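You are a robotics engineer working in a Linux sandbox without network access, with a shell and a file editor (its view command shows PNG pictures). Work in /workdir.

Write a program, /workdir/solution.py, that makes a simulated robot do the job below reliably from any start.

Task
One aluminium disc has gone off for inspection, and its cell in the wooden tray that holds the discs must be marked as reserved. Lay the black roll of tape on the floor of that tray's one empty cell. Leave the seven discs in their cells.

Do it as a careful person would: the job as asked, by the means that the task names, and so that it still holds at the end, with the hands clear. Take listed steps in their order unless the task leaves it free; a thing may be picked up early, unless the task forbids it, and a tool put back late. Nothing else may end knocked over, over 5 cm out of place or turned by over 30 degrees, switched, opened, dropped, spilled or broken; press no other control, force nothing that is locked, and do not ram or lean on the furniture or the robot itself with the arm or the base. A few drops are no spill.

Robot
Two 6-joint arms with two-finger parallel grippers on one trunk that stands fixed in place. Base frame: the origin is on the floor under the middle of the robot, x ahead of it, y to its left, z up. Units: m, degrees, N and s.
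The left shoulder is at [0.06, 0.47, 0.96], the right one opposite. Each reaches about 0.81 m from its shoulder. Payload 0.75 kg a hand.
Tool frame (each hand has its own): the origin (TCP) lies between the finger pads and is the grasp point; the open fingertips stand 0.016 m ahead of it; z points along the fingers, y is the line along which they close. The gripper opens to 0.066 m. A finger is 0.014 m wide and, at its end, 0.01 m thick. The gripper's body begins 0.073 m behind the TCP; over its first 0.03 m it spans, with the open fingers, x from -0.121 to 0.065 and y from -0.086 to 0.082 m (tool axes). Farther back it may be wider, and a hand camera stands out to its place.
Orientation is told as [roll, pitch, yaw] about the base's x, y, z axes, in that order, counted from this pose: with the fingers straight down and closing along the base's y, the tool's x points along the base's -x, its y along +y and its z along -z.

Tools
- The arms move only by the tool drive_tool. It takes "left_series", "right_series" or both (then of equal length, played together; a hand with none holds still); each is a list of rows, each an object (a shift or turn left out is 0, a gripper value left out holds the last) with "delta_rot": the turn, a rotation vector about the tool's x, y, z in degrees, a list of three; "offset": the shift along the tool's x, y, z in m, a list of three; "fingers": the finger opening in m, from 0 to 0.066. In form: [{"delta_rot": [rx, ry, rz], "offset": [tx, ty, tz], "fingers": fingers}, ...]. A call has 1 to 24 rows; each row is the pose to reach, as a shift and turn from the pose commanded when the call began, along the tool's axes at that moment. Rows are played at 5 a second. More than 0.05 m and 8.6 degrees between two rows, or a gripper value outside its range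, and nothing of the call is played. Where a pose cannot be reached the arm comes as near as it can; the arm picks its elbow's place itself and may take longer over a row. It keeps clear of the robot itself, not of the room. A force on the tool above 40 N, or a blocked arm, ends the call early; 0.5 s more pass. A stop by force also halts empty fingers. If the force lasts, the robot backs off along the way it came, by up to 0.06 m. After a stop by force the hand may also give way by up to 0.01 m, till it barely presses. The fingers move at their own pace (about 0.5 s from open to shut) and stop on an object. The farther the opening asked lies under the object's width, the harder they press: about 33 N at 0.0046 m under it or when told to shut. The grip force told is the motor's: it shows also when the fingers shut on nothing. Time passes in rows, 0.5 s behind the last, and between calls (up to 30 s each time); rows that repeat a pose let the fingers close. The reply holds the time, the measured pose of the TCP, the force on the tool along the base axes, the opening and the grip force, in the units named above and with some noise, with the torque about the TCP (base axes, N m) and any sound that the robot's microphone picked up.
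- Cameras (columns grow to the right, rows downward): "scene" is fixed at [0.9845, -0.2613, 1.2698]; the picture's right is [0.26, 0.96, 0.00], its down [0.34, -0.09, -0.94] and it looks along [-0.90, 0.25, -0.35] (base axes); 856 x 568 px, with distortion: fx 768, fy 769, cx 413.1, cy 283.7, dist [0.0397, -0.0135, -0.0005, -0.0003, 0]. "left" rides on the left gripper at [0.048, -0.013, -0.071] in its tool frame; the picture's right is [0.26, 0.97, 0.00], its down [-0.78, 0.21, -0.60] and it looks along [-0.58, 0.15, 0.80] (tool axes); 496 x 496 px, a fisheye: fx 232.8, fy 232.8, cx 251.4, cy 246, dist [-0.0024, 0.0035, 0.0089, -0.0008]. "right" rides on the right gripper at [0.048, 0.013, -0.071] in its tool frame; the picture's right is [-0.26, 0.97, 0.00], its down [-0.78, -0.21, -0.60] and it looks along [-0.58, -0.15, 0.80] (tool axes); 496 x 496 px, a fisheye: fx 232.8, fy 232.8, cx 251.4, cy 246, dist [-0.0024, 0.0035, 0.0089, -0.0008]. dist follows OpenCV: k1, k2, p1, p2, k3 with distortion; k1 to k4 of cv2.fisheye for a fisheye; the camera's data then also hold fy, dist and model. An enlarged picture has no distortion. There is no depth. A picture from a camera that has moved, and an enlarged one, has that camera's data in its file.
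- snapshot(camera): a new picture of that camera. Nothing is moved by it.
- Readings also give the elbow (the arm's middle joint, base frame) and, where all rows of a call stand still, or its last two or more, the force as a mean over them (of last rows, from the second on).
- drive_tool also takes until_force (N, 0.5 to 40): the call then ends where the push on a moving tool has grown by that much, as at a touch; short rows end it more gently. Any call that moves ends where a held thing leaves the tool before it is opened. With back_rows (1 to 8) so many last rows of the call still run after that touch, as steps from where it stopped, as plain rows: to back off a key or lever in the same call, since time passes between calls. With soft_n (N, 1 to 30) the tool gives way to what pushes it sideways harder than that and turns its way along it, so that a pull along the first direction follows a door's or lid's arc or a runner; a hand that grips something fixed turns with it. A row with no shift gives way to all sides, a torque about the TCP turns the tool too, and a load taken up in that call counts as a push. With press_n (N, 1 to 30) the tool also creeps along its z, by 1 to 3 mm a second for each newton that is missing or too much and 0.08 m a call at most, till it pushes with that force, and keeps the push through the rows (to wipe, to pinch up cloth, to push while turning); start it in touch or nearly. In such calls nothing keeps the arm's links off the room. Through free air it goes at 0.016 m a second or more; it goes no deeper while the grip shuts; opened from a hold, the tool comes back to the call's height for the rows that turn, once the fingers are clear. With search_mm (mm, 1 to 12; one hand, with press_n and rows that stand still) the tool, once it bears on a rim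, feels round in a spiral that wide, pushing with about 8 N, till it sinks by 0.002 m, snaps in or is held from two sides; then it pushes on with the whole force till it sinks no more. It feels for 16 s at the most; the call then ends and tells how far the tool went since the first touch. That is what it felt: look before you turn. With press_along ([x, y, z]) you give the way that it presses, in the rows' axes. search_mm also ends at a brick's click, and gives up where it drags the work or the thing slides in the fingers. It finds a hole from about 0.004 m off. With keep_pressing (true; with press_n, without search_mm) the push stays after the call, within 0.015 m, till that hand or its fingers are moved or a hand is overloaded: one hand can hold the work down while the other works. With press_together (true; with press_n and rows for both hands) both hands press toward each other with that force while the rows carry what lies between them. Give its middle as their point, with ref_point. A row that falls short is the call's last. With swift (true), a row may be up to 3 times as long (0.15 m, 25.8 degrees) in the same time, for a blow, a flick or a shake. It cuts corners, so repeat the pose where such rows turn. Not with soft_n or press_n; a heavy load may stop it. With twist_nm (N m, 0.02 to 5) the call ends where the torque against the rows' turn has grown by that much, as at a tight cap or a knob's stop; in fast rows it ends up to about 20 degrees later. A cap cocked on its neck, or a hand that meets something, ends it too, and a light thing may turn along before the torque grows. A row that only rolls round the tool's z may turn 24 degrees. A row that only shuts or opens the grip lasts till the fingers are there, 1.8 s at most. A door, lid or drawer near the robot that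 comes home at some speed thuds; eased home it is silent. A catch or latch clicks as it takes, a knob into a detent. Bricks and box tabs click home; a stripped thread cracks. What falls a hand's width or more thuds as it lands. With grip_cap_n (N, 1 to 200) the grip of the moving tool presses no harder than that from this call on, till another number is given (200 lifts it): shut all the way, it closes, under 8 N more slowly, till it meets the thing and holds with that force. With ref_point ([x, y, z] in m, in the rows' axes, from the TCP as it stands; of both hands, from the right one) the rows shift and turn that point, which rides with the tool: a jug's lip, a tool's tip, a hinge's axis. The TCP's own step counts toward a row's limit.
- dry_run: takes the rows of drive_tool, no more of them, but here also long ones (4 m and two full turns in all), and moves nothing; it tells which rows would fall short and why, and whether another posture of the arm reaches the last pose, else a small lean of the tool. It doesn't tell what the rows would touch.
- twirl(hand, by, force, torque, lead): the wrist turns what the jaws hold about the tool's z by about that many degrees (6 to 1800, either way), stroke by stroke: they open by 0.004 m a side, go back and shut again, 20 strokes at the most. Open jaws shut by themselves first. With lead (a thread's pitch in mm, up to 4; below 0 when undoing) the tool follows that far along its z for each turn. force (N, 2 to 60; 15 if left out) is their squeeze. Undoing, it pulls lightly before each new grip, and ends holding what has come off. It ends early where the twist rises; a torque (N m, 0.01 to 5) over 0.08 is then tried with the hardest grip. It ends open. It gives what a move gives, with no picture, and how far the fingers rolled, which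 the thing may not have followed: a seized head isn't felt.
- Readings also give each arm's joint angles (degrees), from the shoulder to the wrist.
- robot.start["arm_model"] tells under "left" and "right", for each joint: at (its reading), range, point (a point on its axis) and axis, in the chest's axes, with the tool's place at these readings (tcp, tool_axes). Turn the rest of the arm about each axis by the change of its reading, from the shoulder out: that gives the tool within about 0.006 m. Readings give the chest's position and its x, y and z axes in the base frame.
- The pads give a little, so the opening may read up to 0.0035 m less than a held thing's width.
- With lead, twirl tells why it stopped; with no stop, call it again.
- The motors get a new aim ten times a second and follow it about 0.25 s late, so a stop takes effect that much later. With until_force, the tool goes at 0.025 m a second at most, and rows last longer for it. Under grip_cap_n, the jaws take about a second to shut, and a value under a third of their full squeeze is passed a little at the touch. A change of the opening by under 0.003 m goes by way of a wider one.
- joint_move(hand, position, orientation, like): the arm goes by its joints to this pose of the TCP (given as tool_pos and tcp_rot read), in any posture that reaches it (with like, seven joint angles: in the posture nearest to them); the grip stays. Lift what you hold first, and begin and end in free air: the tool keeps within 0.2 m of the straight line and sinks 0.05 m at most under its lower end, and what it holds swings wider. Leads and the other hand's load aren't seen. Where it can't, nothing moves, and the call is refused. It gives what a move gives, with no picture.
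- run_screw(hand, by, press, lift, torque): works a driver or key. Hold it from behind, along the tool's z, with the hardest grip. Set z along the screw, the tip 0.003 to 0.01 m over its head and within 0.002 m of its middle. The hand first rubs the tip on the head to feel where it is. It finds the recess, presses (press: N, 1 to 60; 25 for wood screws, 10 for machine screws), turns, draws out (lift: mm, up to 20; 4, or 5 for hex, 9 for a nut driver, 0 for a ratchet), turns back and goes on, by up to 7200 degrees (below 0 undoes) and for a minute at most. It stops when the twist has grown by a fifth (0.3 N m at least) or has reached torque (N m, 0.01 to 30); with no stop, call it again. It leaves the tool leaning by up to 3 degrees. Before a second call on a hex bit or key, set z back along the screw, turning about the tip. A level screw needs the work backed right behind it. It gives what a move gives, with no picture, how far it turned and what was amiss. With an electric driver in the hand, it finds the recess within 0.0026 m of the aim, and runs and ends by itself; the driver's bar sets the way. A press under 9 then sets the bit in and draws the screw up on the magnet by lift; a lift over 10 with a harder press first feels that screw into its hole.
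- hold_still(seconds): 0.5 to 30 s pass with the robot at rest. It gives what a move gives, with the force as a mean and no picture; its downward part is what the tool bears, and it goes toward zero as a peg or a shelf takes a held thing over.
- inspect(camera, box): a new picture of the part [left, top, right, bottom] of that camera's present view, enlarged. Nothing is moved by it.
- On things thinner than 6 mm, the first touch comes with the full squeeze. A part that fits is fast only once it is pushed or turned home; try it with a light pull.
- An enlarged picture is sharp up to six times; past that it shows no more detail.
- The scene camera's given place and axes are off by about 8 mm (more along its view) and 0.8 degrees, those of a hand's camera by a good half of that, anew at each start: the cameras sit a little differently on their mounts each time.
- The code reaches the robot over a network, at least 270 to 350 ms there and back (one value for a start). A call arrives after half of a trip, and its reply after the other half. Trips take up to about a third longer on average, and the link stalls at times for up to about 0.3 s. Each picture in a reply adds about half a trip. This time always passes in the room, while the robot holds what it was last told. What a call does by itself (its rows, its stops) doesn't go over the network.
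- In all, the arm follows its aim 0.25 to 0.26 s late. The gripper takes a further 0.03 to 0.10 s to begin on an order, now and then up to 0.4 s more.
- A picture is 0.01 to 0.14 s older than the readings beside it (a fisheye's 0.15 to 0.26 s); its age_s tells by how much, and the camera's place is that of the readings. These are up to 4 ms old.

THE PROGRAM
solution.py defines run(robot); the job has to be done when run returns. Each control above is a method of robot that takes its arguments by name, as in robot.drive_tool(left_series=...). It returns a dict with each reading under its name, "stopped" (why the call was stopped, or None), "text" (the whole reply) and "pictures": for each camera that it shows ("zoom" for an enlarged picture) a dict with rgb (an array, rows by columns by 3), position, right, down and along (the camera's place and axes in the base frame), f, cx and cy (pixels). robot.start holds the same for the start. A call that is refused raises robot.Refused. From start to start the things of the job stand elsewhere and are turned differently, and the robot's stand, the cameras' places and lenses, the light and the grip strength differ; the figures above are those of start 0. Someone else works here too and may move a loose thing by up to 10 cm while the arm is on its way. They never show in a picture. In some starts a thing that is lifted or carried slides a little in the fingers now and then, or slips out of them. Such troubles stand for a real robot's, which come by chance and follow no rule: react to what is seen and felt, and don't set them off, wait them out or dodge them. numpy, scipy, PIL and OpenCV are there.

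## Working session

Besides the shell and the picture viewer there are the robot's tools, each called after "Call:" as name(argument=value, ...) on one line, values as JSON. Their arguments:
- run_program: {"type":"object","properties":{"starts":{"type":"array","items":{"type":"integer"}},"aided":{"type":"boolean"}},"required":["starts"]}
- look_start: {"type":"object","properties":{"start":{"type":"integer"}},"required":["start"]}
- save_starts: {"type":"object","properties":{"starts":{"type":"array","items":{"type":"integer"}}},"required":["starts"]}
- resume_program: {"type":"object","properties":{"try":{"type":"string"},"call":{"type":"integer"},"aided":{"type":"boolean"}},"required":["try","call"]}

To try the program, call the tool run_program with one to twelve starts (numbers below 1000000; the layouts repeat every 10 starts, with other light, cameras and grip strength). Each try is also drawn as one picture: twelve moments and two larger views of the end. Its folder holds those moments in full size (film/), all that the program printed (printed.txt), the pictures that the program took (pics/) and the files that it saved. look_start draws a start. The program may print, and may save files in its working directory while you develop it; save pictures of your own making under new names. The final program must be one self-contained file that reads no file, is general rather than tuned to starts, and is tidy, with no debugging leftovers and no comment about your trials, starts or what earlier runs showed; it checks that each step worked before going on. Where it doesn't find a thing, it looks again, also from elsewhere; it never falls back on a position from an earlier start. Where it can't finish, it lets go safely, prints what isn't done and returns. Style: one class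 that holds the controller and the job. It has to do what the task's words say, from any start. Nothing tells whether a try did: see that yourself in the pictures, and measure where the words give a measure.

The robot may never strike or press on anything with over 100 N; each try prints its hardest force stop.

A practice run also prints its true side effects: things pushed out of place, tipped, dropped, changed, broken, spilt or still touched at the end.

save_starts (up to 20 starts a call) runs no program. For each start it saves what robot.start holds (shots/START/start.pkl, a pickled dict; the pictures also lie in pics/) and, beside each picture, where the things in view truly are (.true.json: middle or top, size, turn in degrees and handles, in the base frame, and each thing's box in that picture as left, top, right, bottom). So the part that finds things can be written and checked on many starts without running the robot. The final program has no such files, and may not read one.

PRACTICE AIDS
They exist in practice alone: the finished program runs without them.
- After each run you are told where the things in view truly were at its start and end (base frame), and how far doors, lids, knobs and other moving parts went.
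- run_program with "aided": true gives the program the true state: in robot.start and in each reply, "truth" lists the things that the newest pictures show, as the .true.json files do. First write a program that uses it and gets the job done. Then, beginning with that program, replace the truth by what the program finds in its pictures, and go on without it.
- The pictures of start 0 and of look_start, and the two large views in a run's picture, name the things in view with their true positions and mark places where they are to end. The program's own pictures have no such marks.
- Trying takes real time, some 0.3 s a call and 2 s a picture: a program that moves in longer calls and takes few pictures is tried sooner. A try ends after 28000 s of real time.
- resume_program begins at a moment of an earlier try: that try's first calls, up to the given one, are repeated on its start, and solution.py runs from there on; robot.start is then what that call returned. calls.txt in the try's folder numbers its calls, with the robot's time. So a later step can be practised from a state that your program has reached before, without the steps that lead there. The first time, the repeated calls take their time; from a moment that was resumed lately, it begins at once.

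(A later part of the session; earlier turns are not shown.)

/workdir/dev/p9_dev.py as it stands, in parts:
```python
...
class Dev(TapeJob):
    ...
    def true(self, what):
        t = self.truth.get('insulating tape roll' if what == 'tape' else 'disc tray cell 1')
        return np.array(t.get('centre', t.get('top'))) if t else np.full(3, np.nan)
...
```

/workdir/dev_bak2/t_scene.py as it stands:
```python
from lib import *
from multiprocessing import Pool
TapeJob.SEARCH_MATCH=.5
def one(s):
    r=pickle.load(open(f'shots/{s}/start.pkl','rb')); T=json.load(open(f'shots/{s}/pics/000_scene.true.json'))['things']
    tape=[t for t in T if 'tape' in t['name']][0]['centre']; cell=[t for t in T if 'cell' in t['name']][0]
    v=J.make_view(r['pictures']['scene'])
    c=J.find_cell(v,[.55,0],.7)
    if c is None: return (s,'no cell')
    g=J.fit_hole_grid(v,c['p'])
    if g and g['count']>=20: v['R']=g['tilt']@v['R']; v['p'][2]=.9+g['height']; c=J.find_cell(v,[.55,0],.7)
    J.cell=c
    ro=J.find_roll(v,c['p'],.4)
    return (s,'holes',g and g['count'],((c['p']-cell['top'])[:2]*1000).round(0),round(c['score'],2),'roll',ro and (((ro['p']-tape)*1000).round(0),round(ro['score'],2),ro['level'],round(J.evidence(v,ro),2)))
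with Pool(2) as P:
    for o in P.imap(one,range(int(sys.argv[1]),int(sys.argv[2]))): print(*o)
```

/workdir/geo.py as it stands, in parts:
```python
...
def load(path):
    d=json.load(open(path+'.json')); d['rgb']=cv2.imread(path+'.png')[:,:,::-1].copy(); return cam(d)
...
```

```bash
cd /workdir; cat dev/p3_hand.py
```

```text
    # ------------------------------------------------------------------ the hand and its camera

    @classmethod
    def attitude(cls, heading, lean):
        """Tool axes with the fingers leaning toward the heading and closing across it."""
        return Rotation.from_euler("yz", [-lean, heading], degrees=True).as_matrix() @ cls.DOWN

    def bearing(self, hand, point):
        """The heading from the hand's shoulder to a point."""
        away = point - self.SHOULDER[hand]
        return np.degrees(np.arctan2(away[1], away[0]))

    def reading(self, hand):
        """The tool's place and axes as the robot reads them."""
        angles = Rotation.from_euler("xyz", self.state[hand + "_tcp_rot"], degrees=True)
        return np.array(self.state[hand + "_tool_pos"]), angles.as_matrix() @ self.DOWN

    def pose(self, hand):
        """The tool's true pose: its reading, corrected by what the last picture showed."""
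        p, R = self.reading(hand)
        return p + self.UP * self.lift_error[hand], R @ self.turn_error[hand]

    def opening(self, hand):
        return self.state[hand + "_grip_width"]

    def finger_points(self, side, opening, depths):
        """The corners of one finger's cross-sections at these distances from its tip."""
        points = []
        for depth in depths:
            back = 0.001 + self.FLARE_BACK * depth + (0.008 if depth > 0.046 else 0)
            near = self.TIP_NEAR + self.FLARE_NEAR * depth + (0.001 if depth > 0.046 else 0)
            far = self.TIP_FAR + self.FLARE_FAR * depth
            points += [[x, side * (opening / 2 + y), self.TIP_Z - depth]
                       for x in (far, near) for y in (0, back)]
        return np.array(points)

    def tool_view(self, view, hand):
        """The same picture with the camera's pose in the tool frame."""
        return dict(view, p=self.lens_p[hand] + self.lens_shift[hand], R=self.lens_R[hand])

    def calibrate_lens(self, hand, views):
        """Finds where the camera truly sits from the outline of the wide open fingertips."""
        points, outward = [], []
        for side in (-1, 1):
            near = np.array([self.TIP_NEAR, side * (self.WIDE / 2 + 0.0005), self.TIP_Z])
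            far = np.array([self.TIP_FAR, near[1], self.TIP_Z])
            near_edge = 0.025 * np.array([self.FLARE_NEAR, side * self.FLARE_BACK, -1])
            far_edge = 0.025 * np.array([self.FLARE_FAR, side * 0.12, -1])
            for share in np.linspace(0.04, 1, 12):
                points += [near + share * near_edge, far + share * far_edge,
                           near + share * (far - near)]
                outward += [[1, 0, 0], [0, -side, 0], [0, -side, 0]]
        points, outward = np.array(points), np.array(outward)
        brightest = np.max([view["light"] for view in views], 0)
        view = dict(views[0], p=self.lens_p[hand], R=self.lens_R[hand], light=brightest)

        def score(shifts, reach):
            step, _ = self.contrast(view, points - shifts[:, None], outward, reach)
            return np.tanh(step / 0.8).mean(1)

        shifts = self.grid(*[np.arange(-0.015, 0.0151, 0.0015)] * 3)
        rough = shifts[score(shifts, 3).argmax()]
        shift, value = self.climb(lambda tries: score(tries, 1.3), rough, [0.0015] * 3)
        if value > max(self.lens_score[hand], 0.45):
            self.lens_shift[hand], self.lens_score[hand] = shift, value

    def hide(self, view, points):
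        """Marks the part of a picture that these points enclose as out of sight."""
        outline = cv2.convexHull(np.round(self.project(view, points)).astype(np.int32))
        cv2.fillConvexPoly(view["clear"], outline, 0)
        cv2.polylines(view["clear"], [outline], True, 0, 6)

    def look(self, hand):
        """A picture from the hand, with the fingers masked and the camera's true pose."""
        view = self.make_view(self.robot.snapshot(camera=hand)["pictures"][hand])
        if self.opening(hand) > self.WIDE - 0.001 and len(self.open_views[hand]) < 4:
            self.open_views[hand].append(view)
            self.calibrate_lens(hand, self.open_views[hand])
        inside = self.tool_view(view, hand)
        view["clear"][int(view["cy"] + 0.8 * view["f"]):] = 0
        for side in (-1, 1):
            for depths in (np.linspace(0, 0.045, 4), np.linspace(0.047, 0.085, 4)):
                self.hide(inside, self.finger_points(side, self.opening(hand), depths))

        read_R = view["R"] @ self.lens_R[hand].T
        read_p = view["p"] - read_R @ self.lens_p[hand]

        def place_camera():
            p, R = read_p + self.UP * self.lift_error[hand], read_R @ self.turn_error[hand]
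            view.update(p=p + R @ inside["p"], R=R @ inside["R"], tool=(p, R))

        place_camera()
        holes = self.fit_hole_grid(view, view["p"] + 0.08 * view["R"][:, 2])
        if holes:
            swing = 0.0
            if self.grid_direction is not None:
                swing = np.angle(np.exp(4j * (self.grid_direction - holes["direction"]))) / 4
            R = self.turn([0, 0, swing]) @ holes["tilt"] @ view["tool"][1]
            lift = self.TABLE + holes["height"] - (R @ inside["p"])[2] - read_p[2]
            if Rotation.from_matrix(read_R.T @ R).magnitude() < 0.22 and abs(lift) < 0.05:
                self.turn_error[hand], self.lift_error[hand] = read_R.T @ R, lift
                place_camera()
                rays = holes["rays"] @ (self.turn([0, 0, swing]) @ holes["tilt"]).T
                view.update(levelled=True, holes=view["p"] - rays * holes["height"] / rays[:, 2:])
        return view

    def look_at_scene(self):
        view = self.make_view(self.robot.snapshot(camera="scene")["pictures"]["scene"])
        view.update(self.scene_pose)
        return view

    # ------------------------------------------------------------------ moving

    def drive(self, hand, p, R, pace):
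        """One call toward a true pose; tells why it was stopped. Sag cancels out of the rows."""
        here, axes = self.pose(hand)
        shift = self.reachable(hand, p, R) - here
        spin = Rotation.from_matrix(axes.T @ R).as_rotvec()
        count = int(max(np.linalg.norm(shift) / pace, np.degrees(np.linalg.norm(spin)) / 5)) + 1
        rows = []
        for share in np.arange(1, min(count, 23) + 1) / count:
            place = self.reachable(hand, here + share * shift, axes @ self.turn(share * spin))
            rows.append(dict(offset=(self.turn_error[hand] @ axes.T @ (place - here)).tolist(),
                             delta_rot=np.degrees(self.turn_error[hand] @ spin * share).tolist()))
        self.state = self.robot.drive_tool(**{hand + "_series": rows + rows[-1:]})
        return self.state["stopped"]

    def set_fingers(self, hand, opening):
        rows = [dict(fingers=float(opening))] * 2
        self.state = self.robot.drive_tool(**{hand + "_series": rows})

    def holds_roll(self, hand):
        return self.HELD[0] < self.opening(hand) < self.HELD[1]

    def reach_margin(self, hand, p, R):
        """How far the wrist stays inside the arm's reach at a true pose of the tool."""
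        along = R @ self.turn_error[hand][2]
        wrist = p - self.UP * self.lift_error[hand] - self.HAND_LENGTH * along
        return self.WRIST_REACH - np.linalg.norm(wrist - self.SHOULDER[hand])

    def reachable(self, hand, p, R):
        """The place, drawn level toward the shoulder as far as the arm's reach asks."""
        inward = self.attitude(self.bearing(hand, p), 0)[:, 0]
        for _ in range(4):
            p = p + inward * max(0.004 - self.reach_margin(hand, p, R), 0)
        return p

    def rise(self, hand, height):
        """Goes straight up to at least this height."""
        start, R = self.pose(hand)
        pace = 0.008 if self.holds_roll(hand) else 0.02
        for _ in range(4):
            if self.pose(hand)[0][2] > height - 0.004:
                return True
            if self.drive(hand, np.r_[start[:2], height], R, pace):
                break
        return self.pose(hand)[0][2] > height - 0.008

    def glide(self, hand, p, R, height):
        """Goes level till it is over a place; False if something holds it up.

        Joint friction lets the tool sink when it sets off sideways, so low paths go in short
        stages, and each stage makes good the height lost.
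        """
        stage, pace = (0.025, 0.012) if self.opening(hand) < self.HELD[1] else (0.3, 0.03)
        for _ in range(30):
            here, axes = self.pose(hand)
            level = max(here[2], height)
            way = self.reachable(hand, np.r_[p[:2], level], R)[:2] - here[:2]
            spin = Rotation.from_matrix(R @ axes.T).as_rotvec()
            length = max(np.linalg.norm(way), 0.1 * np.linalg.norm(spin))
            if length < 0.008:
                return True
            share = 1 / np.ceil(length / stage)
            goal, axes = np.r_[here[:2] + share * way, level], self.turn(share * spin) @ axes
            goal = self.reachable(hand, goal, axes)
            stopped = self.drive(hand, goal, axes, pace)
            if stopped or np.linalg.norm((goal - self.pose(hand)[0])[:2]) > 0.02:
                break
        return False

    def lower(self, hand, p, R, axis):
        """Comes down on a pose in short steps till it is there or bears; tells what is left."""
        free, stalls = None, 0
        left = (self.pose(hand)[0] - p) @ axis
        for _ in range(int(left / 0.004) + 8):
            here, axes = self.pose(hand)
            aside = p - here + left * axis
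            step = (aside * (np.linalg.norm(aside) > 0.0025)
                    - axis * np.clip(left, 0.003, max(0.005, left / 4)))
            if Rotation.from_matrix(axes.T @ R).magnitude() > 0.04:
                axes = R
            if left < 0.001 or stalls == 2 or self.drive(hand, here + step, axes, 0.005):
                break
            gained = (here - self.pose(hand)[0]) @ axis
            left -= gained
            push = np.array(self.state[hand + "_contact_force"]) @ axis
            if gained > 0.003:
                free = min(free or np.inf, max(push, 7))
            if push > (free or 10) + 10:
                break
            stalls = stalls + 1 if gained < 0.0012 and push > (free or 8) + 1.5 else 0
        return (self.pose(hand)[0] - p) @ axis

    def travel(self, hand, p, R, height):
        """Goes to over a pose at no less than this height, higher if something is in the way."""
        here, axes = self.pose(hand)
        spin = Rotation.from_matrix(R @ axes.T).as_rotvec()
        for height in height + np.arange(0, 0.16, 0.05):
            start, end = (np.r_[place[:2], max(here[2], height)] for place in (here, p))
            if all(self.room(start + share * (end - start), self.turn(share * spin) @ axes,
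                             self.opening(hand)) > 0 for share in np.linspace(0.1, 0.9, 6)):
                break
        return any(self.rise(hand, height) and self.glide(hand, p, R, height) for _ in range(2))

    def miss(self, hand, p, R):
        """How far the tool is from a pose, with its turn reckoned at 0.1 m."""
        here, axes = self.pose(hand)
        return np.linalg.norm(p - here) + 0.1 * Rotation.from_matrix(axes.T @ R).magnitude()

    def fly(self, hand, p, R):
        """Takes the empty hand to a pose well clear of everything; False if it stays far off."""
        self.rise(hand, self.DISC_TOP + 0.07)
        here, axes = self.pose(hand)
        spin = Rotation.from_matrix(R @ axes.T).as_rotvec()
        if any(self.room(here + share * (p - here), self.turn(share * spin) @ axes, self.WIDE) < 0.5
               for share in np.linspace(0.1, 0.9, 6)):
            self.travel(hand, p, R, p[2])
        for _ in range(3):
            if self.miss(hand, p, R) < 0.025 or self.drive(hand, p, R, 0.03):
                break
        return self.miss(hand, p, R) < 0.06

    def park(self, hand):
        """Takes an arm up and back to its own side; by its joints if rows don't get it there."""
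        rest = np.array([0.28, np.sign(self.SHOULDER[hand][1]) * 0.37, self.TABLE + 0.30])
        heading = float(self.bearing(hand, rest))
        if not any(self.fly(hand, rest, self.attitude(heading, 0)) for _ in range(2)):
            self.state = self.robot.joint_move(hand=hand, position=rest.tolist(),
                                               orientation=[0, 0, heading], like=self.REST_JOINTS)
            if self.miss(hand, rest, self.attitude(heading, 0)) > 0.06:
                raise RuntimeError(f"the {hand} arm is held up")

    def take_hand(self, hand):
        """Makes this hand the working one, with the other out of its way."""
        if hand != self.hand:
            self.park("left" if hand == "right" else "right")
            self.hand = hand

    def view_from(self, target, distance, swing=0, slant=0):
        """Looks at a place from as near to this slant, 0 being straight above, as the arm can."""
        hand = self.hand
        for lean in range(slant, 55, 5):
            R = self.attitude(self.bearing(hand, target) + swing, lean)
            p = target - distance * R[:, 2] - R @ self.lens_p[hand]
            if self.reach_margin(hand, p, R) > 0.02:
                break
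        for p in p + self.UP * np.arange(0, 0.16, 0.03)[:, None]:
            p = self.reachable(hand, p, R)
            if self.room(p, R, self.WIDE) > 0.9:
                break
        if not self.fly(hand, p, R):
            self.park(hand)
            self.fly(hand, p, R)
        return self.look(hand)

    def sweep(self):
        """Pictures of the whole bench from high up, each with the place that it looks at."""
        for hand in sorted(self.SHOULDER, key=lambda hand: hand != self.hand):
            self.take_hand(hand)
            for heading in np.array([-65, -40, -10, 25]) * np.sign(self.SHOULDER[hand][1]):
                ahead = -self.attitude(heading, 0)[:, 0]
                p = np.r_[(self.SHOULDER[hand] + 0.42 * ahead)[:2], self.TABLE + 0.24]
                self.fly(hand, p, self.attitude(heading, 20))
                yield self.look(hand), p + 0.08 * ahead
```

```bash
cd /workdir; cat dev/p4_plan.py
```

```text
    # ------------------------------------------------------------------ planning

    def find_plywood_discs(self, view, around):
        """Middles of the pale plywood rounds near a place; they differ little in colour."""
        points, (face, frame) = self.ring_means(
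            view, "light", around, 0.16, self.PLYWOOD_TOP, 0.003, [(0.03, 0.042), (0.048, 0.056)])
        rank = np.nan_to_num(face - frame).astype(np.float32)
        out = self.spokes(24)

        def edges(tries):
            rims = np.insert(tries, 2, self.PLYWOOD_TOP, 1)[:, None] + out * self.PLYWOOD_RADIUS
            step, seen = self.contrast(view, rims, out, 2)
            return (np.tanh(-step / 0.2) * seen).sum(1) / np.maximum(seen.sum(1), 16)

        peaks = points[(rank > 0.08) & (rank == cv2.dilate(rank, np.ones((21, 21))))]
        fits = [self.climb(edges, peak[:2], [0.003] * 2, 5, 40) for peak in peaks]
        return [middle for middle, score in fits if score > 0.68]

    def map_obstacles(self, views, around):
        """Points that fill the tray, and wooden things that stand on the table in all pictures."""
        axes = self.turn([0, 0, self.cell["yaw"]])
        origin = np.r_[self.cell["p"][:2], 0]
        ticks = np.arange(-0.0605, 0.0606, 0.0055)
        block = self.grid(ticks, ticks, np.linspace(self.TABLE + 0.004, self.WALL_TOP, 7))
        in_wall = np.abs(block[:, :2]).max(1) > self.CELL_HALF
        disc = self.grid(ticks, ticks, [self.DISC_TOP])
        disc = disc[np.hypot(disc[:, 0], disc[:, 1]) < self.DISC_RADIUS + 0.003]
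        places = self.cell["places"]
        tray = [block[in_wall]] + [np.r_[block, disc] + np.r_[place * self.CELL_PITCH, 0]
                                   for place in places]
        tray = np.concatenate(tray) @ axes.T + origin

        ticks, heights = np.arange(-0.45, 0.451, 0.01), self.TABLE + np.arange(0.008, 0.17, 0.015)
        space = (self.grid(ticks, ticks, heights) + origin).reshape(-1, len(heights), 3)
        space = space[cKDTree(tray[:, :2]).query(space[:, 0, :2])[0] > 0.06]
        wooden, empty = np.zeros(space.shape[:2]), np.zeros(space.shape[:2], bool)
        for view in views:
            pixels = self.project(view, space)
            clear, yellow, light = (self.sample(view[layer], pixels)
                                    for layer in ("clear", "yellow", "light"))
            wooden += (clear > 0.9) & (yellow > 0.04)
            empty |= (clear > 0.9) & (yellow < 0.015) & (light < self.GLARE)
        standing = (wooden >= 2) & ~np.logical_or.accumulate(empty, 1)
        standing &= wooden[:, :1] >= 1
        for middle in self.find_plywood_discs(views[-1], around):
            inside = np.linalg.norm(space[..., :2] - middle, axis=2) < self.PLYWOOD_RADIUS + 0.003
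            standing |= inside & (heights < self.PLYWOOD_TOP)
        self.obstacles = cKDTree(np.r_[tray, space[standing]])

    def room(self, p, R, opening):
        """The hand's clearance from obstacles and table, as a share of what is comfortable."""
        if self.obstacles is None:
            return 1
        depths = [0, 0.008, 0.016, 0.025, 0.035, 0.045, 0.055, 0.07]
        fingers = np.concatenate([self.finger_points(side, opening, depths) for side in (-1, 1)])
        body = self.grid(np.linspace(-0.121, 0.065, 10), np.linspace(-0.086, 0.086, 9), [-0.073])
        fingers, body = p + fingers @ R.T, p + body @ R.T
        finger_gap = self.obstacles.query(fingers, distance_upper_bound=0.03)[0].min()
        body_gap = self.obstacles.query(body, distance_upper_bound=0.04)[0].min()
        return min((finger_gap - 0.003) / 0.009, (body_gap - 0.008) / 0.02,
                   (body[:, 2].min() - self.TABLE - 0.003) / 0.015, 1)

    def hold(self, lean, side):
        """The roll's middle and axis in the tool frame, with one finger central in its bore."""
        slope = np.radians(lean)
        depth = 0.015 - 0.002 * lean / 45
        tip = self.TIP_NEAR - self.TIP_FAR
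        rear = -depth * np.tan(slope + np.arctan(self.FLARE_NEAR))
        front = tip * np.cos(slope) + (depth - tip * np.sin(slope)) * max(
            np.tan(-np.arctan(self.FLARE_FAR) - slope), 0)
        ahead = (rear + front) / 2 + 0.004 * np.sin(slope)
        middle = np.array([ahead, side * 0.0245, depth - self.HEIGHT / 2])
        R = self.attitude(0, lean)
        return dict(p=[self.TIP_NEAR, 0, self.TIP_Z] + R.T @ middle, n=R.T @ self.UP)

    def tool_for(self, held, middle, normal, heading, extra_lean=0.0):
        """The tool pose that puts a roll, held so, at this place with this axis."""
        level = self.attitude(heading, np.degrees(self.lean_of(held)))
        R = self.align(level @ held["n"], normal) @ level
        R = self.attitude(heading, extra_lean) @ self.attitude(heading, 0).T @ R
        return middle - R @ held["p"], R

    def rate(self, hand, p, R, opening, lift):
        """Worst of reach and room at a pose and over it: 1 is comfortable, below 0 won't do."""
        margin = min(self.reach_margin(hand, p + self.UP * h, R) for h in (0, lift))
        reach = min(margin / 0.012, 0.85 + 0.15 * margin / 0.04)
        return reach if reach < 0 else min(reach, self.room(p, R, opening))

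    def laying_pose(self, held, spot, way):
        """The tool pose at which a roll, held so and laid in this way, touches down on a spot."""
        slant = np.radians(abs(way["extra_lean"]))
        height = self.HEIGHT / 2 * np.cos(slant) + self.OUTER * np.sin(slant)
        middle = spot + way["shift"] + self.UP * height
        return self.tool_for(held, middle, self.UP, way["heading"], way["extra_lean"])

    def plan_laying(self, hand, held, spot, extra_leans=(0, 4, 8)):
        """The best way to lay a roll, held so, on a spot, or None."""
        bearing = self.bearing(hand, spot)
        inward = self.attitude(bearing, 0)[:, 0]
        options = self.grid(np.arange(-60, 61, 15), extra_leans, [0, 0.004, 0.008], [0, 0.004])
        costs = np.abs(options) @ [0.001, 0.03, 25, 15]
        best, bar, order = None, -np.inf, np.argsort(costs)
        for (swing, extra_lean, short, aside), cost in zip(options[order], costs[order]):
            if 1 - cost <= bar:
                break
            across = np.sign(held["p"][1]) * self.attitude(bearing + swing, 0)[:, 1]
            way = dict(heading=bearing + swing, extra_lean=extra_lean,
                       shift=short * inward + aside * across)
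            p, R = self.laying_pose(held, spot, way)
            rating = self.rate(hand, p, R, self.RELEASE, self.HOVER - spot[2])
            if rating >= 0 and rating - cost > bar:
                best, bar = dict(way, score=rating - cost), rating - cost
        return best

    def plan_grasp(self, hand, roll, spot):
        """The grasp that is best both for picking the roll up and for laying it on the spot."""
        bearing = self.bearing(hand, roll["p"])
        lift = max(self.HOVER + self.HEIGHT / 2 - roll["p"][2], 0.03)
        best = dict(score=-np.inf)
        for lean in range(0, 56, 5):
            for side in (-1, 1):
                effort = 0.004 * lean + 0.0006 * max(lean - 35, 0) ** 2
                if 1 - effort <= best["score"]:
                    return best
                kind, held = (hand, side, lean // 15), self.hold(lean, side)
                effort += 0.08 * max(self.grasps_tried.count(kind) - 1, 0)
                way = self.plan_laying(hand, held, spot)
                for swing in np.arange(-90, 91, 15) if way else []:
                    cost = effort + 0.001 * abs(swing) + 1 - way["score"]
                    if 1 - cost > best["score"]:
                        p, R = self.tool_for(held, roll["p"], roll["n"], bearing + swing)
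                        rating = self.rate(hand, p, R, self.PINCH, lift)
                        if rating >= 0 and rating - cost > best["score"]:
                            best = dict(score=rating - cost, hand=hand, roll=roll, held=held,
                                        spot=spot, heading=bearing + swing, kind=kind)
        return best

    def best_plan(self, roll, spot):
        """The best grasp with either hand, the working one being preferred."""
        plans = [self.plan_grasp(hand, roll, spot) for hand in self.SHOULDER]
        return max(plans, key=lambda plan: plan["score"] + 0.1 * (plan.get("hand") == self.hand))

    def free_spots(self, views, roll):
        """Bare places on the table, told by a full square of holes, nearest to the roll first."""
        def distance(spot):
            return np.linalg.norm(spot - roll["p"])

        spots = [roll["p"]]
        for holes in (view["holes"] for view in views if view["levelled"]):
            near = np.linalg.norm(holes[:, None] - holes, axis=2) < 1.6 * self.HOLE_PITCH
            for spot in sorted(holes[near.sum(1) >= 9], key=distance):
                if np.linalg.norm(spots - spot, axis=1).min() > 0.055:
                    spots.append(spot)
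        return sorted(spots[1:], key=distance)[:8]

    def choose_plan(self, roll, views):
        """Straight to the cell if that is comfortable, else first to a better spot on the table."""
        plan = self.best_plan(roll, self.cell["p"])
        for spot in self.free_spots(views, roll) if plan["score"] < 0.1 else []:
            there = dict(p=spot + self.UP * self.HEIGHT / 2, n=self.UP)
            if self.best_plan(there, self.cell["p"])["score"] > 0.25:
                relay = self.best_plan(roll, spot)
                if relay["score"] > plan["score"]:
                    return relay
        return plan if "hand" in plan else None

    def nearest_hand(self, *places):
        """The hand that has the least far to reach for all of these places."""
        return min(self.SHOULDER,
                   key=lambda hand: np.linalg.norm(places - self.SHOULDER[hand], axis=1).max())
```

```bash
cd /workdir; cat dev/p5_job.py; cat dev/p8_run.py; cat build.sh
```

```text
    # ------------------------------------------------------------------ the job

    def __init__(self, robot):
        self.robot, self.state = robot, robot.start
        self.lens_p, self.lens_R = {}, {}
        for hand in self.SHOULDER:
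            view, (p, R) = self.make_view(robot.start["pictures"][hand]), self.reading(hand)
            self.lens_p[hand], self.lens_R[hand] = R.T @ (view["p"] - p), R.T @ view["R"]
        self.lens_shift = {hand: np.zeros(3) for hand in self.SHOULDER}
        self.lens_score = {hand: 0.0 for hand in self.SHOULDER}
        self.open_views = {hand: [] for hand in self.SHOULDER}
        self.turn_error = {hand: np.eye(3) for hand in self.SHOULDER}
        self.lift_error = {hand: 0.0 for hand in self.SHOULDER}
        self.grid_direction, self.scene_pose = None, {}
        self.hand = self.cell = self.obstacles = self.last_seen = self.scene_discs = None
        self.grasp_pose, self.grasps_tried = None, []

    def first_sight(self):
        """Finds the cell, and if it can the roll, roughly."""
        scene = self.look_at_scene()
        self.cell = self.find_cell(scene, [0.55, 0], 0.7)
        holes = self.fit_hole_grid(scene, self.cell["p"] if self.cell else [0.5, 0])
        if holes and holes["count"] >= 20:
            self.grid_direction = holes["direction"]
            self.scene_pose = dict(R=holes["tilt"] @ scene["R"],
                                   p=np.r_[scene["p"][:2], self.TABLE + holes["height"]])
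            scene.update(self.scene_pose)
            self.cell = self.find_cell(scene, [0.55, 0], 0.7)
        if self.cell is None:
            cells = (self.find_cell(view, place, 0.4) for view, place in self.sweep())
            self.cell = next(filter(None, cells), None)
        if self.cell:
            roll = self.find_roll(scene, self.cell["p"], 0.4)
            self.last_seen = roll["p"] if roll else None

    def survey_cell(self):
        """Looks at the cell from the working hand. A new place counts once it is seen twice."""
        rival = None
        for swing in (0, 25, -25, 0):
            view = self.view_from((rival or self.cell)["p"], 0.24, swing)
            cell = self.find_cell(view, self.cell["p"], 0.4)
            if cell and any(np.linalg.norm(cell["p"] - known["p"]) < 0.04
                            for known in (self.cell, rival) if known):
                self.cell = cell
                break
            rival = cell or rival
        return view

    def roll_hints(self, survey):
        """Places where the roll may be, each costlier to come by than the one before."""
        roll = self.find_roll(survey, self.cell["p"], 0.3)
        if roll:
            yield roll["p"]
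        if self.last_seen is not None:
            yield self.last_seen
        roll = self.find_roll(self.look_at_scene(), self.cell["p"], 0.45)
        if roll:
            yield roll["p"]
        yield self.cell["p"]
        for view, place in self.sweep():
            roll = self.find_roll(view, place, 0.35)
            if roll:
                yield roll["p"]

    def close_look(self, place):
        """Looks for the roll near a place, from above and then aslant, and centres on it."""
        for swing, slant in ((0, 0), (45, 35), (-45, 35)):
            for _ in range(2):
                view = self.view_from(place, 0.2, swing, slant)
                roll = self.find_roll(view, place, 0.22)
                if roll is None:
                    break
                if np.linalg.norm(roll["p"] - place) < 0.05:
                    return roll, view
                place = roll["p"]
        return None, None

    def locate_roll(self, survey):
        """The roll's pose from a picture taken close to it, and that picture."""
        for place in self.roll_hints(survey):
            if np.linalg.norm(place - self.SHOULDER[self.hand]) > 0.76:
                self.take_hand(self.nearest_hand(place))
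            roll, view = self.close_look(place)
            if roll:
                self.last_seen = roll["p"]
                return roll, view
        return None, None

    def lies_in_cell(self, roll):
        return roll["level"] and roll["p"][2] > self.CELL_FLOOR and self.wall_gap(roll) > 0

    def find_plan(self, roll, views):
        """A plan; if none shows, further pictures narrow down what is in the way."""
        self.map_obstacles(views, roll["p"])
        if roll["n"][2] < self.STEEP:
            return None
        plan = self.choose_plan(roll, views)
        for swing in (45, -45):
            if plan is None:
                views = views + [self.view_from(roll["p"], 0.24, swing)]
                self.map_obstacles(views, roll["p"])
                plan = self.choose_plan(roll, views)
        return plan

    def tip_over(self, roll, view):
        """Nudges a roll that stands too steeply to be pinched over toward bare table."""
        hand, holes = self.hand, view.get("holes", np.zeros((0, 3)))
        top = max(self.circle(roll, self.OUTER), key=lambda point: point[2])
        axis = roll["n"] * [1, 1, 0] / np.hypot(*roll["n"][:2])

        def bareness(way):
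            landing = roll["p"] + 0.05 * way
            return ((np.linalg.norm(holes - landing, axis=1) < 0.065).sum()
                    - np.linalg.norm(landing - self.cell["p"]))

        way = max((axis, -axis), key=bareness)
        tips = top - 0.010 * self.UP + way * np.array([[-0.04], [0.02]])
        for lean in range(0, 55, 5):
            R = self.attitude(self.bearing(hand, top), lean)
            start, end = tips - R @ [0, 0, self.TIP_Z]
            if min(self.rate(hand, p, R, 0, 0.04) for p in (start, end)) > 0.5:
                self.set_fingers(hand, 0)
                if (self.travel(hand, start, R, start[2] + 0.04)
                        and self.lower(hand, start, R, self.UP) < 0.005):
                    self.glide(hand, end, R, end[2])
                return

    def pick_up(self, plan):
        """Closes in under the camera's eye and pinches the roll's wall; False if that fails."""
        hand, roll = self.hand, plan["roll"]
        self.set_fingers(hand, self.PINCH)
        p, R = self.tool_for(plan["held"], roll["p"], roll["n"], plan["heading"])
        hover = p + roll["n"] * 0.06
        if not self.travel(hand, hover, R, max(hover[2], self.DISC_TOP + 0.06)):
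            return False
        for above, axis in ((0.06, self.UP), (0.03, roll["n"])):
            if self.lower(hand, p + roll["n"] * above, R, axis) > 0.02:
                return False
            view = dict(self.look(hand), glossy=True)
            seen = self.fit_roll(view, roll["p"], roll["n"], roll["level"])
            if seen["score"] < self.TRACK_MATCH or np.linalg.norm(seen["p"] - roll["p"]) > 0.012:
                return False
            roll = seen
            p, R = self.tool_for(plan["held"], roll["p"], roll["n"], plan["heading"])
        if self.lower(hand, p, R, roll["n"]) > 0.006:
            return False
        self.grasp_pose = self.pose(hand)
        self.set_fingers(hand, 0)
        return self.holds_roll(hand)

    def see_hold(self, held):
        """How the roll sits in the fingers now; None if it is gone or has slid too far."""
        if not self.holds_roll(self.hand):
            return None
        seen = self.fit_hold(self.tool_view(self.look(self.hand), self.hand), held)
        return seen if seen["score"] > self.TRACK_MATCH else None

    def carry_height(self, held):
        """The tool's height at which the roll, held so, passes over walls and discs."""
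        R = self.pose(self.hand)[1]
        lowest = (self.circle(held, self.OUTER) - held["n"] * self.HEIGHT / 2) @ R[2]
        return self.CARRY - lowest.min()

    def tray_has_moved(self):
        """Whether the scene camera sees discs, but none where it saw one before."""
        discs = self.find_discs(self.look_at_scene(), self.cell["p"], 0.3)
        shifts = np.linalg.norm(discs[:, None] - self.scene_discs, axis=2)
        return shifts.size > 0 and shifts.min() > 0.01

    def lay_down(self, held, spot):
        """Lifts the roll and sets it on a spot, watching how it sits; False if that fails."""
        hand = self.hand
        self.rise(hand, max(self.carry_height(held), self.pose(hand)[0][2] + 0.02))
        held = self.see_hold(held)
        for _ in range(4):
            way = held and self.plan_laying(hand, held, spot, (0, -4, 4, -8, 8, -14, 14, -22, 22))
            if not way:
                break
            p, R = self.laying_pose(held, spot, way)
            height = max(p[2] + self.CARRY - spot[2], self.carry_height(held))
            arrived = self.travel(hand, p, R, height) and self.holds_roll(hand)
            if not arrived or self.tray_has_moved():
                break
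            self.last_seen = spot
            self.lower(hand, p + self.UP * (self.HOVER - spot[2]), R, self.UP)
            before, held = held, self.see_hold(held)
            if (held and np.linalg.norm(held["p"] - before["p"]) < 0.005
                    and held["n"] @ before["n"] > 0.99):
                return self.lower(hand, p - 0.002 * self.UP, R, self.UP) < 0.009
        return False

    def put_back(self):
        """Sets the roll down, by touch, where it was picked up."""
        hand, (p, R) = self.hand, self.grasp_pose
        if np.linalg.norm((self.pose(hand)[0] - p)[:2]) > 0.02:
            self.travel(hand, p, R, self.CARRY + 0.07)
        here = self.pose(hand)[0]
        self.last_seen = np.r_[here[:2], self.TABLE]
        self.lower(hand, np.r_[here[:2], p[2]], R, self.UP)

    def let_go(self):
        """Frees the roll, if it is in the fingers, and takes the hand up clear of it."""
        hand = self.hand
        if self.opening(hand) < self.RELEASE:
            self.set_fingers(hand, max(self.RELEASE, self.opening(hand) + 0.011))
        self.rise(hand, max(self.pose(hand)[0][2] + 0.03, self.DISC_TOP + 0.05))
        self.set_fingers(hand, self.WIDE)

    def attempt(self, roll, views):
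        """Lays the roll, or else brings it or the arms into a state that allows that."""
        plan = self.find_plan(roll, views)
        if plan and plan["hand"] == self.hand:
            self.grasps_tried.append(plan["kind"])
            laid = self.pick_up(plan) and self.lay_down(plan["held"], plan["spot"])
            if not laid and self.holds_roll(self.hand):
                self.put_back()
            self.let_go()
        elif plan is None and roll["n"][2] < self.LEANING:
            self.tip_over(roll, views[-1])
            self.let_go()
        else:
            self.take_hand(plan["hand"] if plan else self.nearest_hand(roll["p"]))

    def do_job(self):
        """Looks and acts until the roll is seen in the cell; returns why not, or None."""
        self.first_sight()
        if self.cell is None:
            return "the tray's empty cell was not found"
        places = [self.cell["p"]] + ([] if self.last_seen is None else [self.last_seen])
        self.take_hand(self.nearest_hand(*places))
        for attempts_left in range(self.ATTEMPTS, -1, -1):
            survey = self.survey_cell()
            scene = self.look_at_scene()
            self.scene_discs = self.find_discs(scene, self.cell["p"], 0.3)
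            roll, view = self.locate_roll(survey)
            if roll is None:
                return "the roll was not found"
            if self.lies_in_cell(roll):
                return None
            if attempts_left:
                self.attempt(roll, [scene, survey, view])
        return "no attempt succeeded"

    def run(self):
        """Does the job; whatever comes of it, ends with the roll set down and the hand away."""
        troubles = (self.robot.Refused, RuntimeError)
        try:
            failure = self.do_job()
        except troubles as trouble:
            failure = str(trouble)
        with suppress(*troubles):
            if self.hand and self.holds_roll(self.hand):
                self.put_back()
                self.let_go()
            if self.hand:
                self.park(self.hand)
        if failure:
            print(f"Not done: the roll of tape is not laid in the empty cell ({failure}).")
        else:
            print("Done: the roll of tape lies on the floor of the empty cell.")


def run(robot):
    TapeJob(robot).run()
cd /workdir
cat dev/p[0-5]_*.py > dev/core.py
if [ "$1" = final ]; then cat dev/core.py dev/p8_run.py > solution.py; else cat dev/core.py dev/p9_dev.py $1 > solution.py; fi
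python3 -c "import ast;ast.parse(open('solution.py').read())"
```

```bash
cd /workdir; cat dev/p9_dev.py; cat dev/lib.py; cat dev/t_scene.py; cat dev/t_cell.py; cat dev/show.py; python3 dev/show.py 026_start222:0,1,2,3
```

```text
import pickle, time
np.set_printoptions(suppress=True, precision=3, linewidth=170, legacy='1.25')
class Dev(TapeJob):
    n = 0
    def __init__(self, robot):
        self.truth = {}
        self.note(robot.start)
        outer = self
        class R:
            start = robot.start; Refused = robot.Refused
            def __getattr__(s, name):
                def call(**kw):
                    rep = getattr(robot, name)(**kw); outer.note(rep); outer.calls += 1; return rep
                return call
        self.calls = 0
        super().__init__(R())
    def note(self, rep):
        for t in rep.get('truth') or []:
            if 'name' in t: self.truth[t['name']] = t
    def true(self, what):
        t = self.truth.get('insulating tape roll' if what == 'tape' else 'disc tray cell 1')
        return np.array(t.get('centre', t.get('top'))) if t else np.full(3, np.nan)
    def look(self, hand):
        v = super().look(hand)
        d = {k: x for k, x in v.items() if k not in ('light', 'yellow', 'clear')}
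        d.update(clear8=(v['clear'] > .5), hand=hand, opening=self.opening(hand), lens=(self.lens_p[hand] + self.lens_shift[hand], self.lens_R[hand]), truth=dict(self.truth), cell=self.cell)
        pickle.dump(d, open(f'v{self.n:02d}.pkl', 'wb'))
        t = self.truth.get('insulating tape roll', {})
        print(f'LOOK v{self.n:02d} #{self.calls}', hand, v['levelled'], 'tool', v['tool'][0], 'E', Rotation.from_matrix(self.turn_error[hand]).as_rotvec(degrees=True).round(1), 'dz', round(self.lift_error[hand] * 1000, 1), 'lens', (self.lens_shift[hand] * 1000).round(1), round(float(self.lens_score[hand]), 2), 'TAPE', t.get('centre'), t.get('tilt'))
        self.n += 1
        return v
    def drive(self, hand, p, R, *a, **kw):
        p0 = self.pose(hand)[0]
        s = super().drive(hand, p, R, *a, **kw)
        q, A = self.pose(hand)
        print(f'  drive #{self.calls}', hand[0], self.state['time_s'], 'by', ((p - p0) * 1000).round(0), 'err', ((q - p) * 1000).round(1), round(np.degrees(Rotation.from_matrix(A.T @ R).magnitude()), 1), 'F', self.state[hand + '_contact_force'], 'w', self.opening(hand), 'mg', round(self.reach_margin(hand, q, A) * 1000), s or '')
        return s
    def E(self, r, what='tape'):
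        return None if not r else ((r['p'] - self.true(what)) * 1000).round(1)
    def find_roll(self, view, *a):
        r = super().find_roll(view, *a)
        print('FIND roll', view['model'], r and (r['p'], 'err', self.E(r), 'sc', round(float(r['score']), 2), r['level'], r['n']))
        return r
    def find_cell(self, view, *a):
        r = super().find_cell(view, *a)
        print('FIND cell', view['model'], r and (r['p'], 'err', self.E(r, 'cell'), 'sc', round(float(r['score']), 2), len(r['places'])))
        return r
    def fit_roll(self, view, *a):
        r = super().fit_roll(view, *a)
        import sys
        if sys._getframe(1).f_code.co_name in ('pick_up', 'see_hold'): print('TRACK', self.E(r) if r['p'][2] > .5 else 'inhand', round(float(r['score']), 2))
        return r
    def tray_has_moved(self):
        r = super().tray_has_moved(); print('TRAYMOVED', r, len(self.scene_discs)); return r
    def tip_over(self, *a):
        print('TIP'); super().tip_over(*a)
    def put_back(self, *a):
        print('PUTBACK'); super().put_back(*a)
    def see_hold(self, held):
        h = super().see_hold(held)
        p, R = self.pose(self.hand)
        if h is None: print('HOLD None', self.opening(self.hand)); return h
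        print('HOLD', (h['p'] * 1000).round(1), 'was', (held['p'] * 1000).round(1), 'lean', np.degrees(np.arctan2(-h['n'][0], -h['n'][2])).round(1), 'side', np.degrees(np.arcsin(h['n'][1])).round(1), 'sc', round(float(h.get('score', 0)), 2), 'err', self.E(dict(p=p + R @ h['p'])), 'tilt', np.degrees(np.arccos((R @ h['n'])[2])).round(1))
        return h
    def choose_plan(self, roll, views):
        t = time.process_time(); p = super().choose_plan(roll, views)
        pickle.dump(dict(obs=self.obstacles.data, plan=p, roll=roll, cell=self.cell), open(f'plan{self.n:02d}.pkl', 'wb'))
        print('PLAN', p and (p['hand'], 'sc', round(float(p['score']), 2), 'lean', np.degrees(np.arctan2(-p['held']['n'][0], -p['held']['n'][2])).round(), 'side', np.sign(p['held']['p'][1]), 'swing', round(p['heading'] - self.bearing(p['hand'], roll['p'])), p['spot']), 'cpu', round(time.process_time() - t, 1))
        return p
    def plan_laying(self, hand, held, spot, *a):
        w = super().plan_laying(hand, held, spot, *a)
        if a: print('WAY', w and (round(float(w['score']), 2), 'swing', round(w['heading'] - self.bearing(hand, spot)), 'extra', w['extra_lean'], w['shift'] * 1000))
        return w
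    def lower(self, *a):
        r = super().lower(*a); print('LOWER left', round(r * 1000, 1)); return r
    def pick_up(self, *a):
        r = super().pick_up(*a); print('PICK', r, self.opening(self.hand)); return r
    def lay_down(self, *a):
        r = super().lay_down(*a); print('LAY', r, self.opening(self.hand)); return r
    def lies_in_cell(self, roll):
        r = super().lies_in_cell(roll); print('INCELL', r, ((roll['p'] - self.cell['p']) @ self.turn([0, 0, self.cell['yaw']]) * 1000).round(1)); return r

def run(robot):
    import io, contextlib
    with open('log.txt', 'w', buffering=1) as f, contextlib.redirect_stdout(f):
        Dev(robot).run()
    L = open('log.txt').read().splitlines()
    print(' | '.join(l[:60] for l in L if l.split()[0] in ('PLAN', 'PICK', 'LAY', 'PUTBACK', 'TIP', 'Done:', 'Not')))
import sys,pickle,json,time,glob,numpy as np
sys.path.insert(0,'/workdir')
from mont import mont
exec(''.join(open(f).read() for f in sorted(glob.glob('/workdir/dev/p[0-5]_*.py'))))
np.set_printoptions(suppress=True,linewidth=170,precision=3,legacy='1.25')
J=TapeJob.__new__(TapeJob)
def loadv(f):
    d=pickle.load(open(f,'rb')); v=J.make_view(d); v.update({k:x for k,x in d.items()}); v['clear']=d['clear8'].astype(np.float32); return v
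from lib import *
from multiprocessing import Pool
pass
def one(s):
    r=pickle.load(open(f'shots/{s}/start.pkl','rb')); T=json.load(open(f'shots/{s}/pics/000_scene.true.json'))['things']
    tape=[t for t in T if 'tape' in t['name']][0]['centre']; cell=[t for t in T if 'cell' in t['name']][0]
    v=J.make_view(r['pictures']['scene'])
    c=J.find_cell(v,[.55,0],.7)
    if c is None: return (s,'no cell')
    g=J.fit_hole_grid(v,c['p'])
    if g and g['count']>=20: v['R']=g['tilt']@v['R']; v['p'][2]=.9+g['height']; c=J.find_cell(v,[.55,0],.7)
    J.cell=c
    ro=J.find_roll(v,c['p'],.4)
    return (s,'holes',g and g['count'],((c['p']-cell['top'])[:2]*1000).round(0),round(c['score'],2),'roll',ro and (((ro['p']-tape)*1000).round(0),round(ro['score'],2),ro['level'],round(J.evidence(v,ro),2)))
with Pool(2) as P:
    for o in P.imap(one,range(int(sys.argv[1]),int(sys.argv[2]))): print(*o)
from lib import *
from multiprocessing import Pool
def one(f):
    v=loadv(f)
    if 'lens' not in v or v['opening']<.06 or not v['cell']: return
    c=np.array(v['truth']['disc tray cell 1']['top'])
    near=np.linalg.norm((v['p']+v['R'][:,2]*.0-c)[:2])
    r=J.find_cell(v,c,.4)
    # drop each disc in turn: no false cell may win or even appear
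    D=J.find_discs(v,c,.4); false=0
    for k in range(len(D)):
        J.find_discs=lambda *a: np.r_[np.delete(D,k,0),[c[:2]]]
        try: q=J.find_cell(v,c,.4)
        except Exception as e: q=None
        if q: false=max(false,q['score'])
    del J.find_discs
    return f[5:-4],round(near,2),len(D),r and round(float(r['score']),2),r and round(np.linalg.norm(r['p']-c)*1000,1),round(float(false),2)
with Pool(2) as P:
    R=[o for o in P.imap(one,sys.argv[1:]) if o]
print(len(R),'found',sum(r[3] is not None for r in R))
print('missing',[r[:3] for r in R if r[3] is None and r[1]<.1])
F=[r for r in R if r[3]]
print('low',sorted(F,key=lambda r:r[3])[:8]); print('err',sorted(F,key=lambda r:-r[4])[:8]); print('false',sorted(R,key=lambda r:-r[5])[:8])
import sys,pickle,numpy as np,cv2
sys.path.insert(0,'.')
from mont import mont
ims=[];L=[]
for a in sys.argv[1:]:
    d,ks=a.split(':')
    for k in ks.split(','):
        v=pickle.load(open(f'runs/{d}/v{int(k):02d}.pkl','rb')); im=v['rgb'][:,:,::-1].copy()
        cs,_=cv2.findContours(v['clear8'].astype(np.uint8),cv2.RETR_LIST,cv2.CHAIN_APPROX_NONE); cv2.drawContours(im,cs,-1,(0,200,0),1)
        ims.append(im);L.append(d.split('start')[1]+':'+k)
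mont(ims,min(4,len(ims)),'m1.png',.8 if len(ims)>4 else 1,L)
```

View /workdir/m1.png

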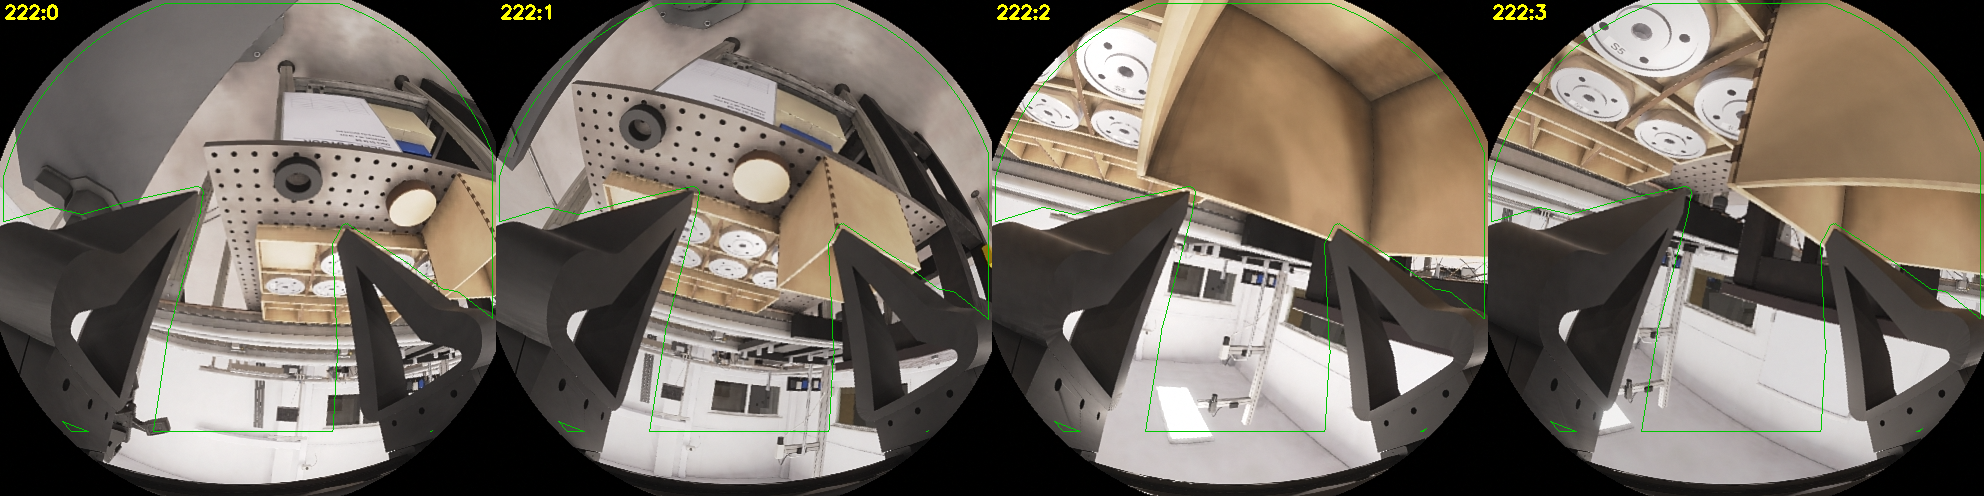

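```bash
cd /workdir; ls runs | tr '\n' ' ' | cut -c1-3000; echo; ls shots | tr '\n' ' '; echo; cat mont.py; python3 - <<'E'
import json
T=json.load(open('shots/222/pics/000_scene.true.json'))
for t in T['things']: print(t)
E
```

```text
002_start5 004_start0 004_start5 005_start2 006_start1 006_start5 007_start1 008_start10 008_start12 008_start13 008_start14 008_start16 008_start17 008_start18 008_start19 009_start11 009_start12 009_start13 009_start14 009_start15 009_start18 010_start20 010_start21 010_start24 010_start26 010_start27 010_start29 011_start22 011_start23 011_start28 011_start30 011_start36 011_start39 012_start19 012_start25 012_start32 012_start37 013_start12 013_start19 013_start26 014_start12 015_start12 016_start12 017_start12 018_start40 018_start41 018_start42 018_start43 018_start44 018_start45 018_start46 018_start47 018_start48 018_start49 019_start12 019_start13 019_start19 019_start26 020_start19 020_start25 020_start34 021_start19 021_start25 021_start34 022_start100 022_start101 022_start102 022_start103 022_start104 022_start105 022_start106 022_start107 022_start108 022_start109 026_start219 026_start222 026_start224 026_start225 026_start245 026_start254 

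0 1 10 11 12 13 14 15 16 17 18 19 2 20 200 201 202 203 204 205 206 207 208 209 21 210 211 212 213 214 215 216 217 218 219 22 220 221 222 223 224 225 226 227 228 229 23 230 231 232 233 234 235 236 237 238 239 24 240 241 242 243 244 245 246 247 248 249 25 250 251 252 253 254 255 256 257 258 259 26 27 28 29 3 30 31 32 33 34 35 36 37 38 39 4 5 6 7 8 9 
import cv2,sys,numpy as np
def mont(files,cols,out,scale=1.0,labels=None):
    ims=[cv2.imread(f) if isinstance(f,str) else f for f in files]
    ims=[cv2.resize(i,None,fx=scale,fy=scale,interpolation=cv2.INTER_AREA) for i in ims]
    h=max(i.shape[0] for i in ims);w=max(i.shape[1] for i in ims)
    rows=(len(ims)+cols-1)//cols
    M=np.zeros((rows*h,cols*w,3),np.uint8)
    for k,i in enumerate(ims):
        i=i.copy()
        cv2.putText(i,str(labels[k] if labels else k),(4,18),0,0.6,(0,255,255),2)
        M[k//cols*h:k//cols*h+i.shape[0],k%cols*w:k%cols*w+i.shape[1]]=i
    cv2.imwrite(out,M)
{'name': 'insulating tape roll', 'centre': [0.355, -0.003, 0.909], 'size': [0.072, 0.072, 0.019], 'yaw': -44.0, 'tilt': 0, 'foot_top_z': [0.9, 0.919], 'box': [447, 333, 519, 389]}
{'name': 'disc tray cell 1', 'top': [0.475, -0.134, 0.928], 'size': [0.11, 0.108], 'yaw': -45.0}
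{'name': 'aluminium disc', 'centre': [0.559, -0.218, 0.937], 'size': [0.096, 0.096, 0.018], 'yaw': -45.0, 'tilt': 0, 'foot_top_z': [0.928, 0.946], 'box': [379, 515, 526, 579]}
{'name': 'plywood disc', 'centre': [0.515, 0.12, 0.912], 'size': [0.09, 0.09, 0.024], 'yaw': -45.0, 'tilt': 0, 'foot_top_z': [0.9, 0.924], 'box': [642, 352, 747, 427]}
{'name': 'aluminium disc', 'centre': [0.556, -0.053, 0.937], 'size': [0.096, 0.096, 0.018], 'yaw': -5.0, 'tilt': 0, 'foot_top_z': [0.928, 0.946], 'box': [548, 422, 678, 525]}
{'name': 'aluminium disc', 'centre': [0.64, -0.136, 0.937], 'size': [0.096, 0.096, 0.018], 'yaw': -5.0, 'tilt': 0, 'foot_top_z': [0.928, 0.946], 'box': [555, 531, 702, 580]}
{'name': 'aluminium disc', 'centre': [0.638, 0.028, 0.937], 'size': [0.096, 0.096, 0.018], 'yaw': 35.0, 'tilt': 0, 'foot_top_z': [0.928, 0.946], 'box': [698, 433, 841, 540]}
{'name': 'disc tray', 'centre': [0.639, -0.054, 0.92], 'size': [0.24, 0.47, 0.04], 'yaw': -45.0, 'tilt': 0, 'foot_top_z': [0.9, 0.94], 'box': [357, 403, 861, 582]}
{'name': 'plywood box', 'centre': [0.625, 0.222, 0.975], 'size': [0.16, 0.16, 0.15], 'yaw': -45.0, 'tilt': 0, 'foot_top_z': [0.9, 1.05], 'box': [748, 227, 860, 438]}
```

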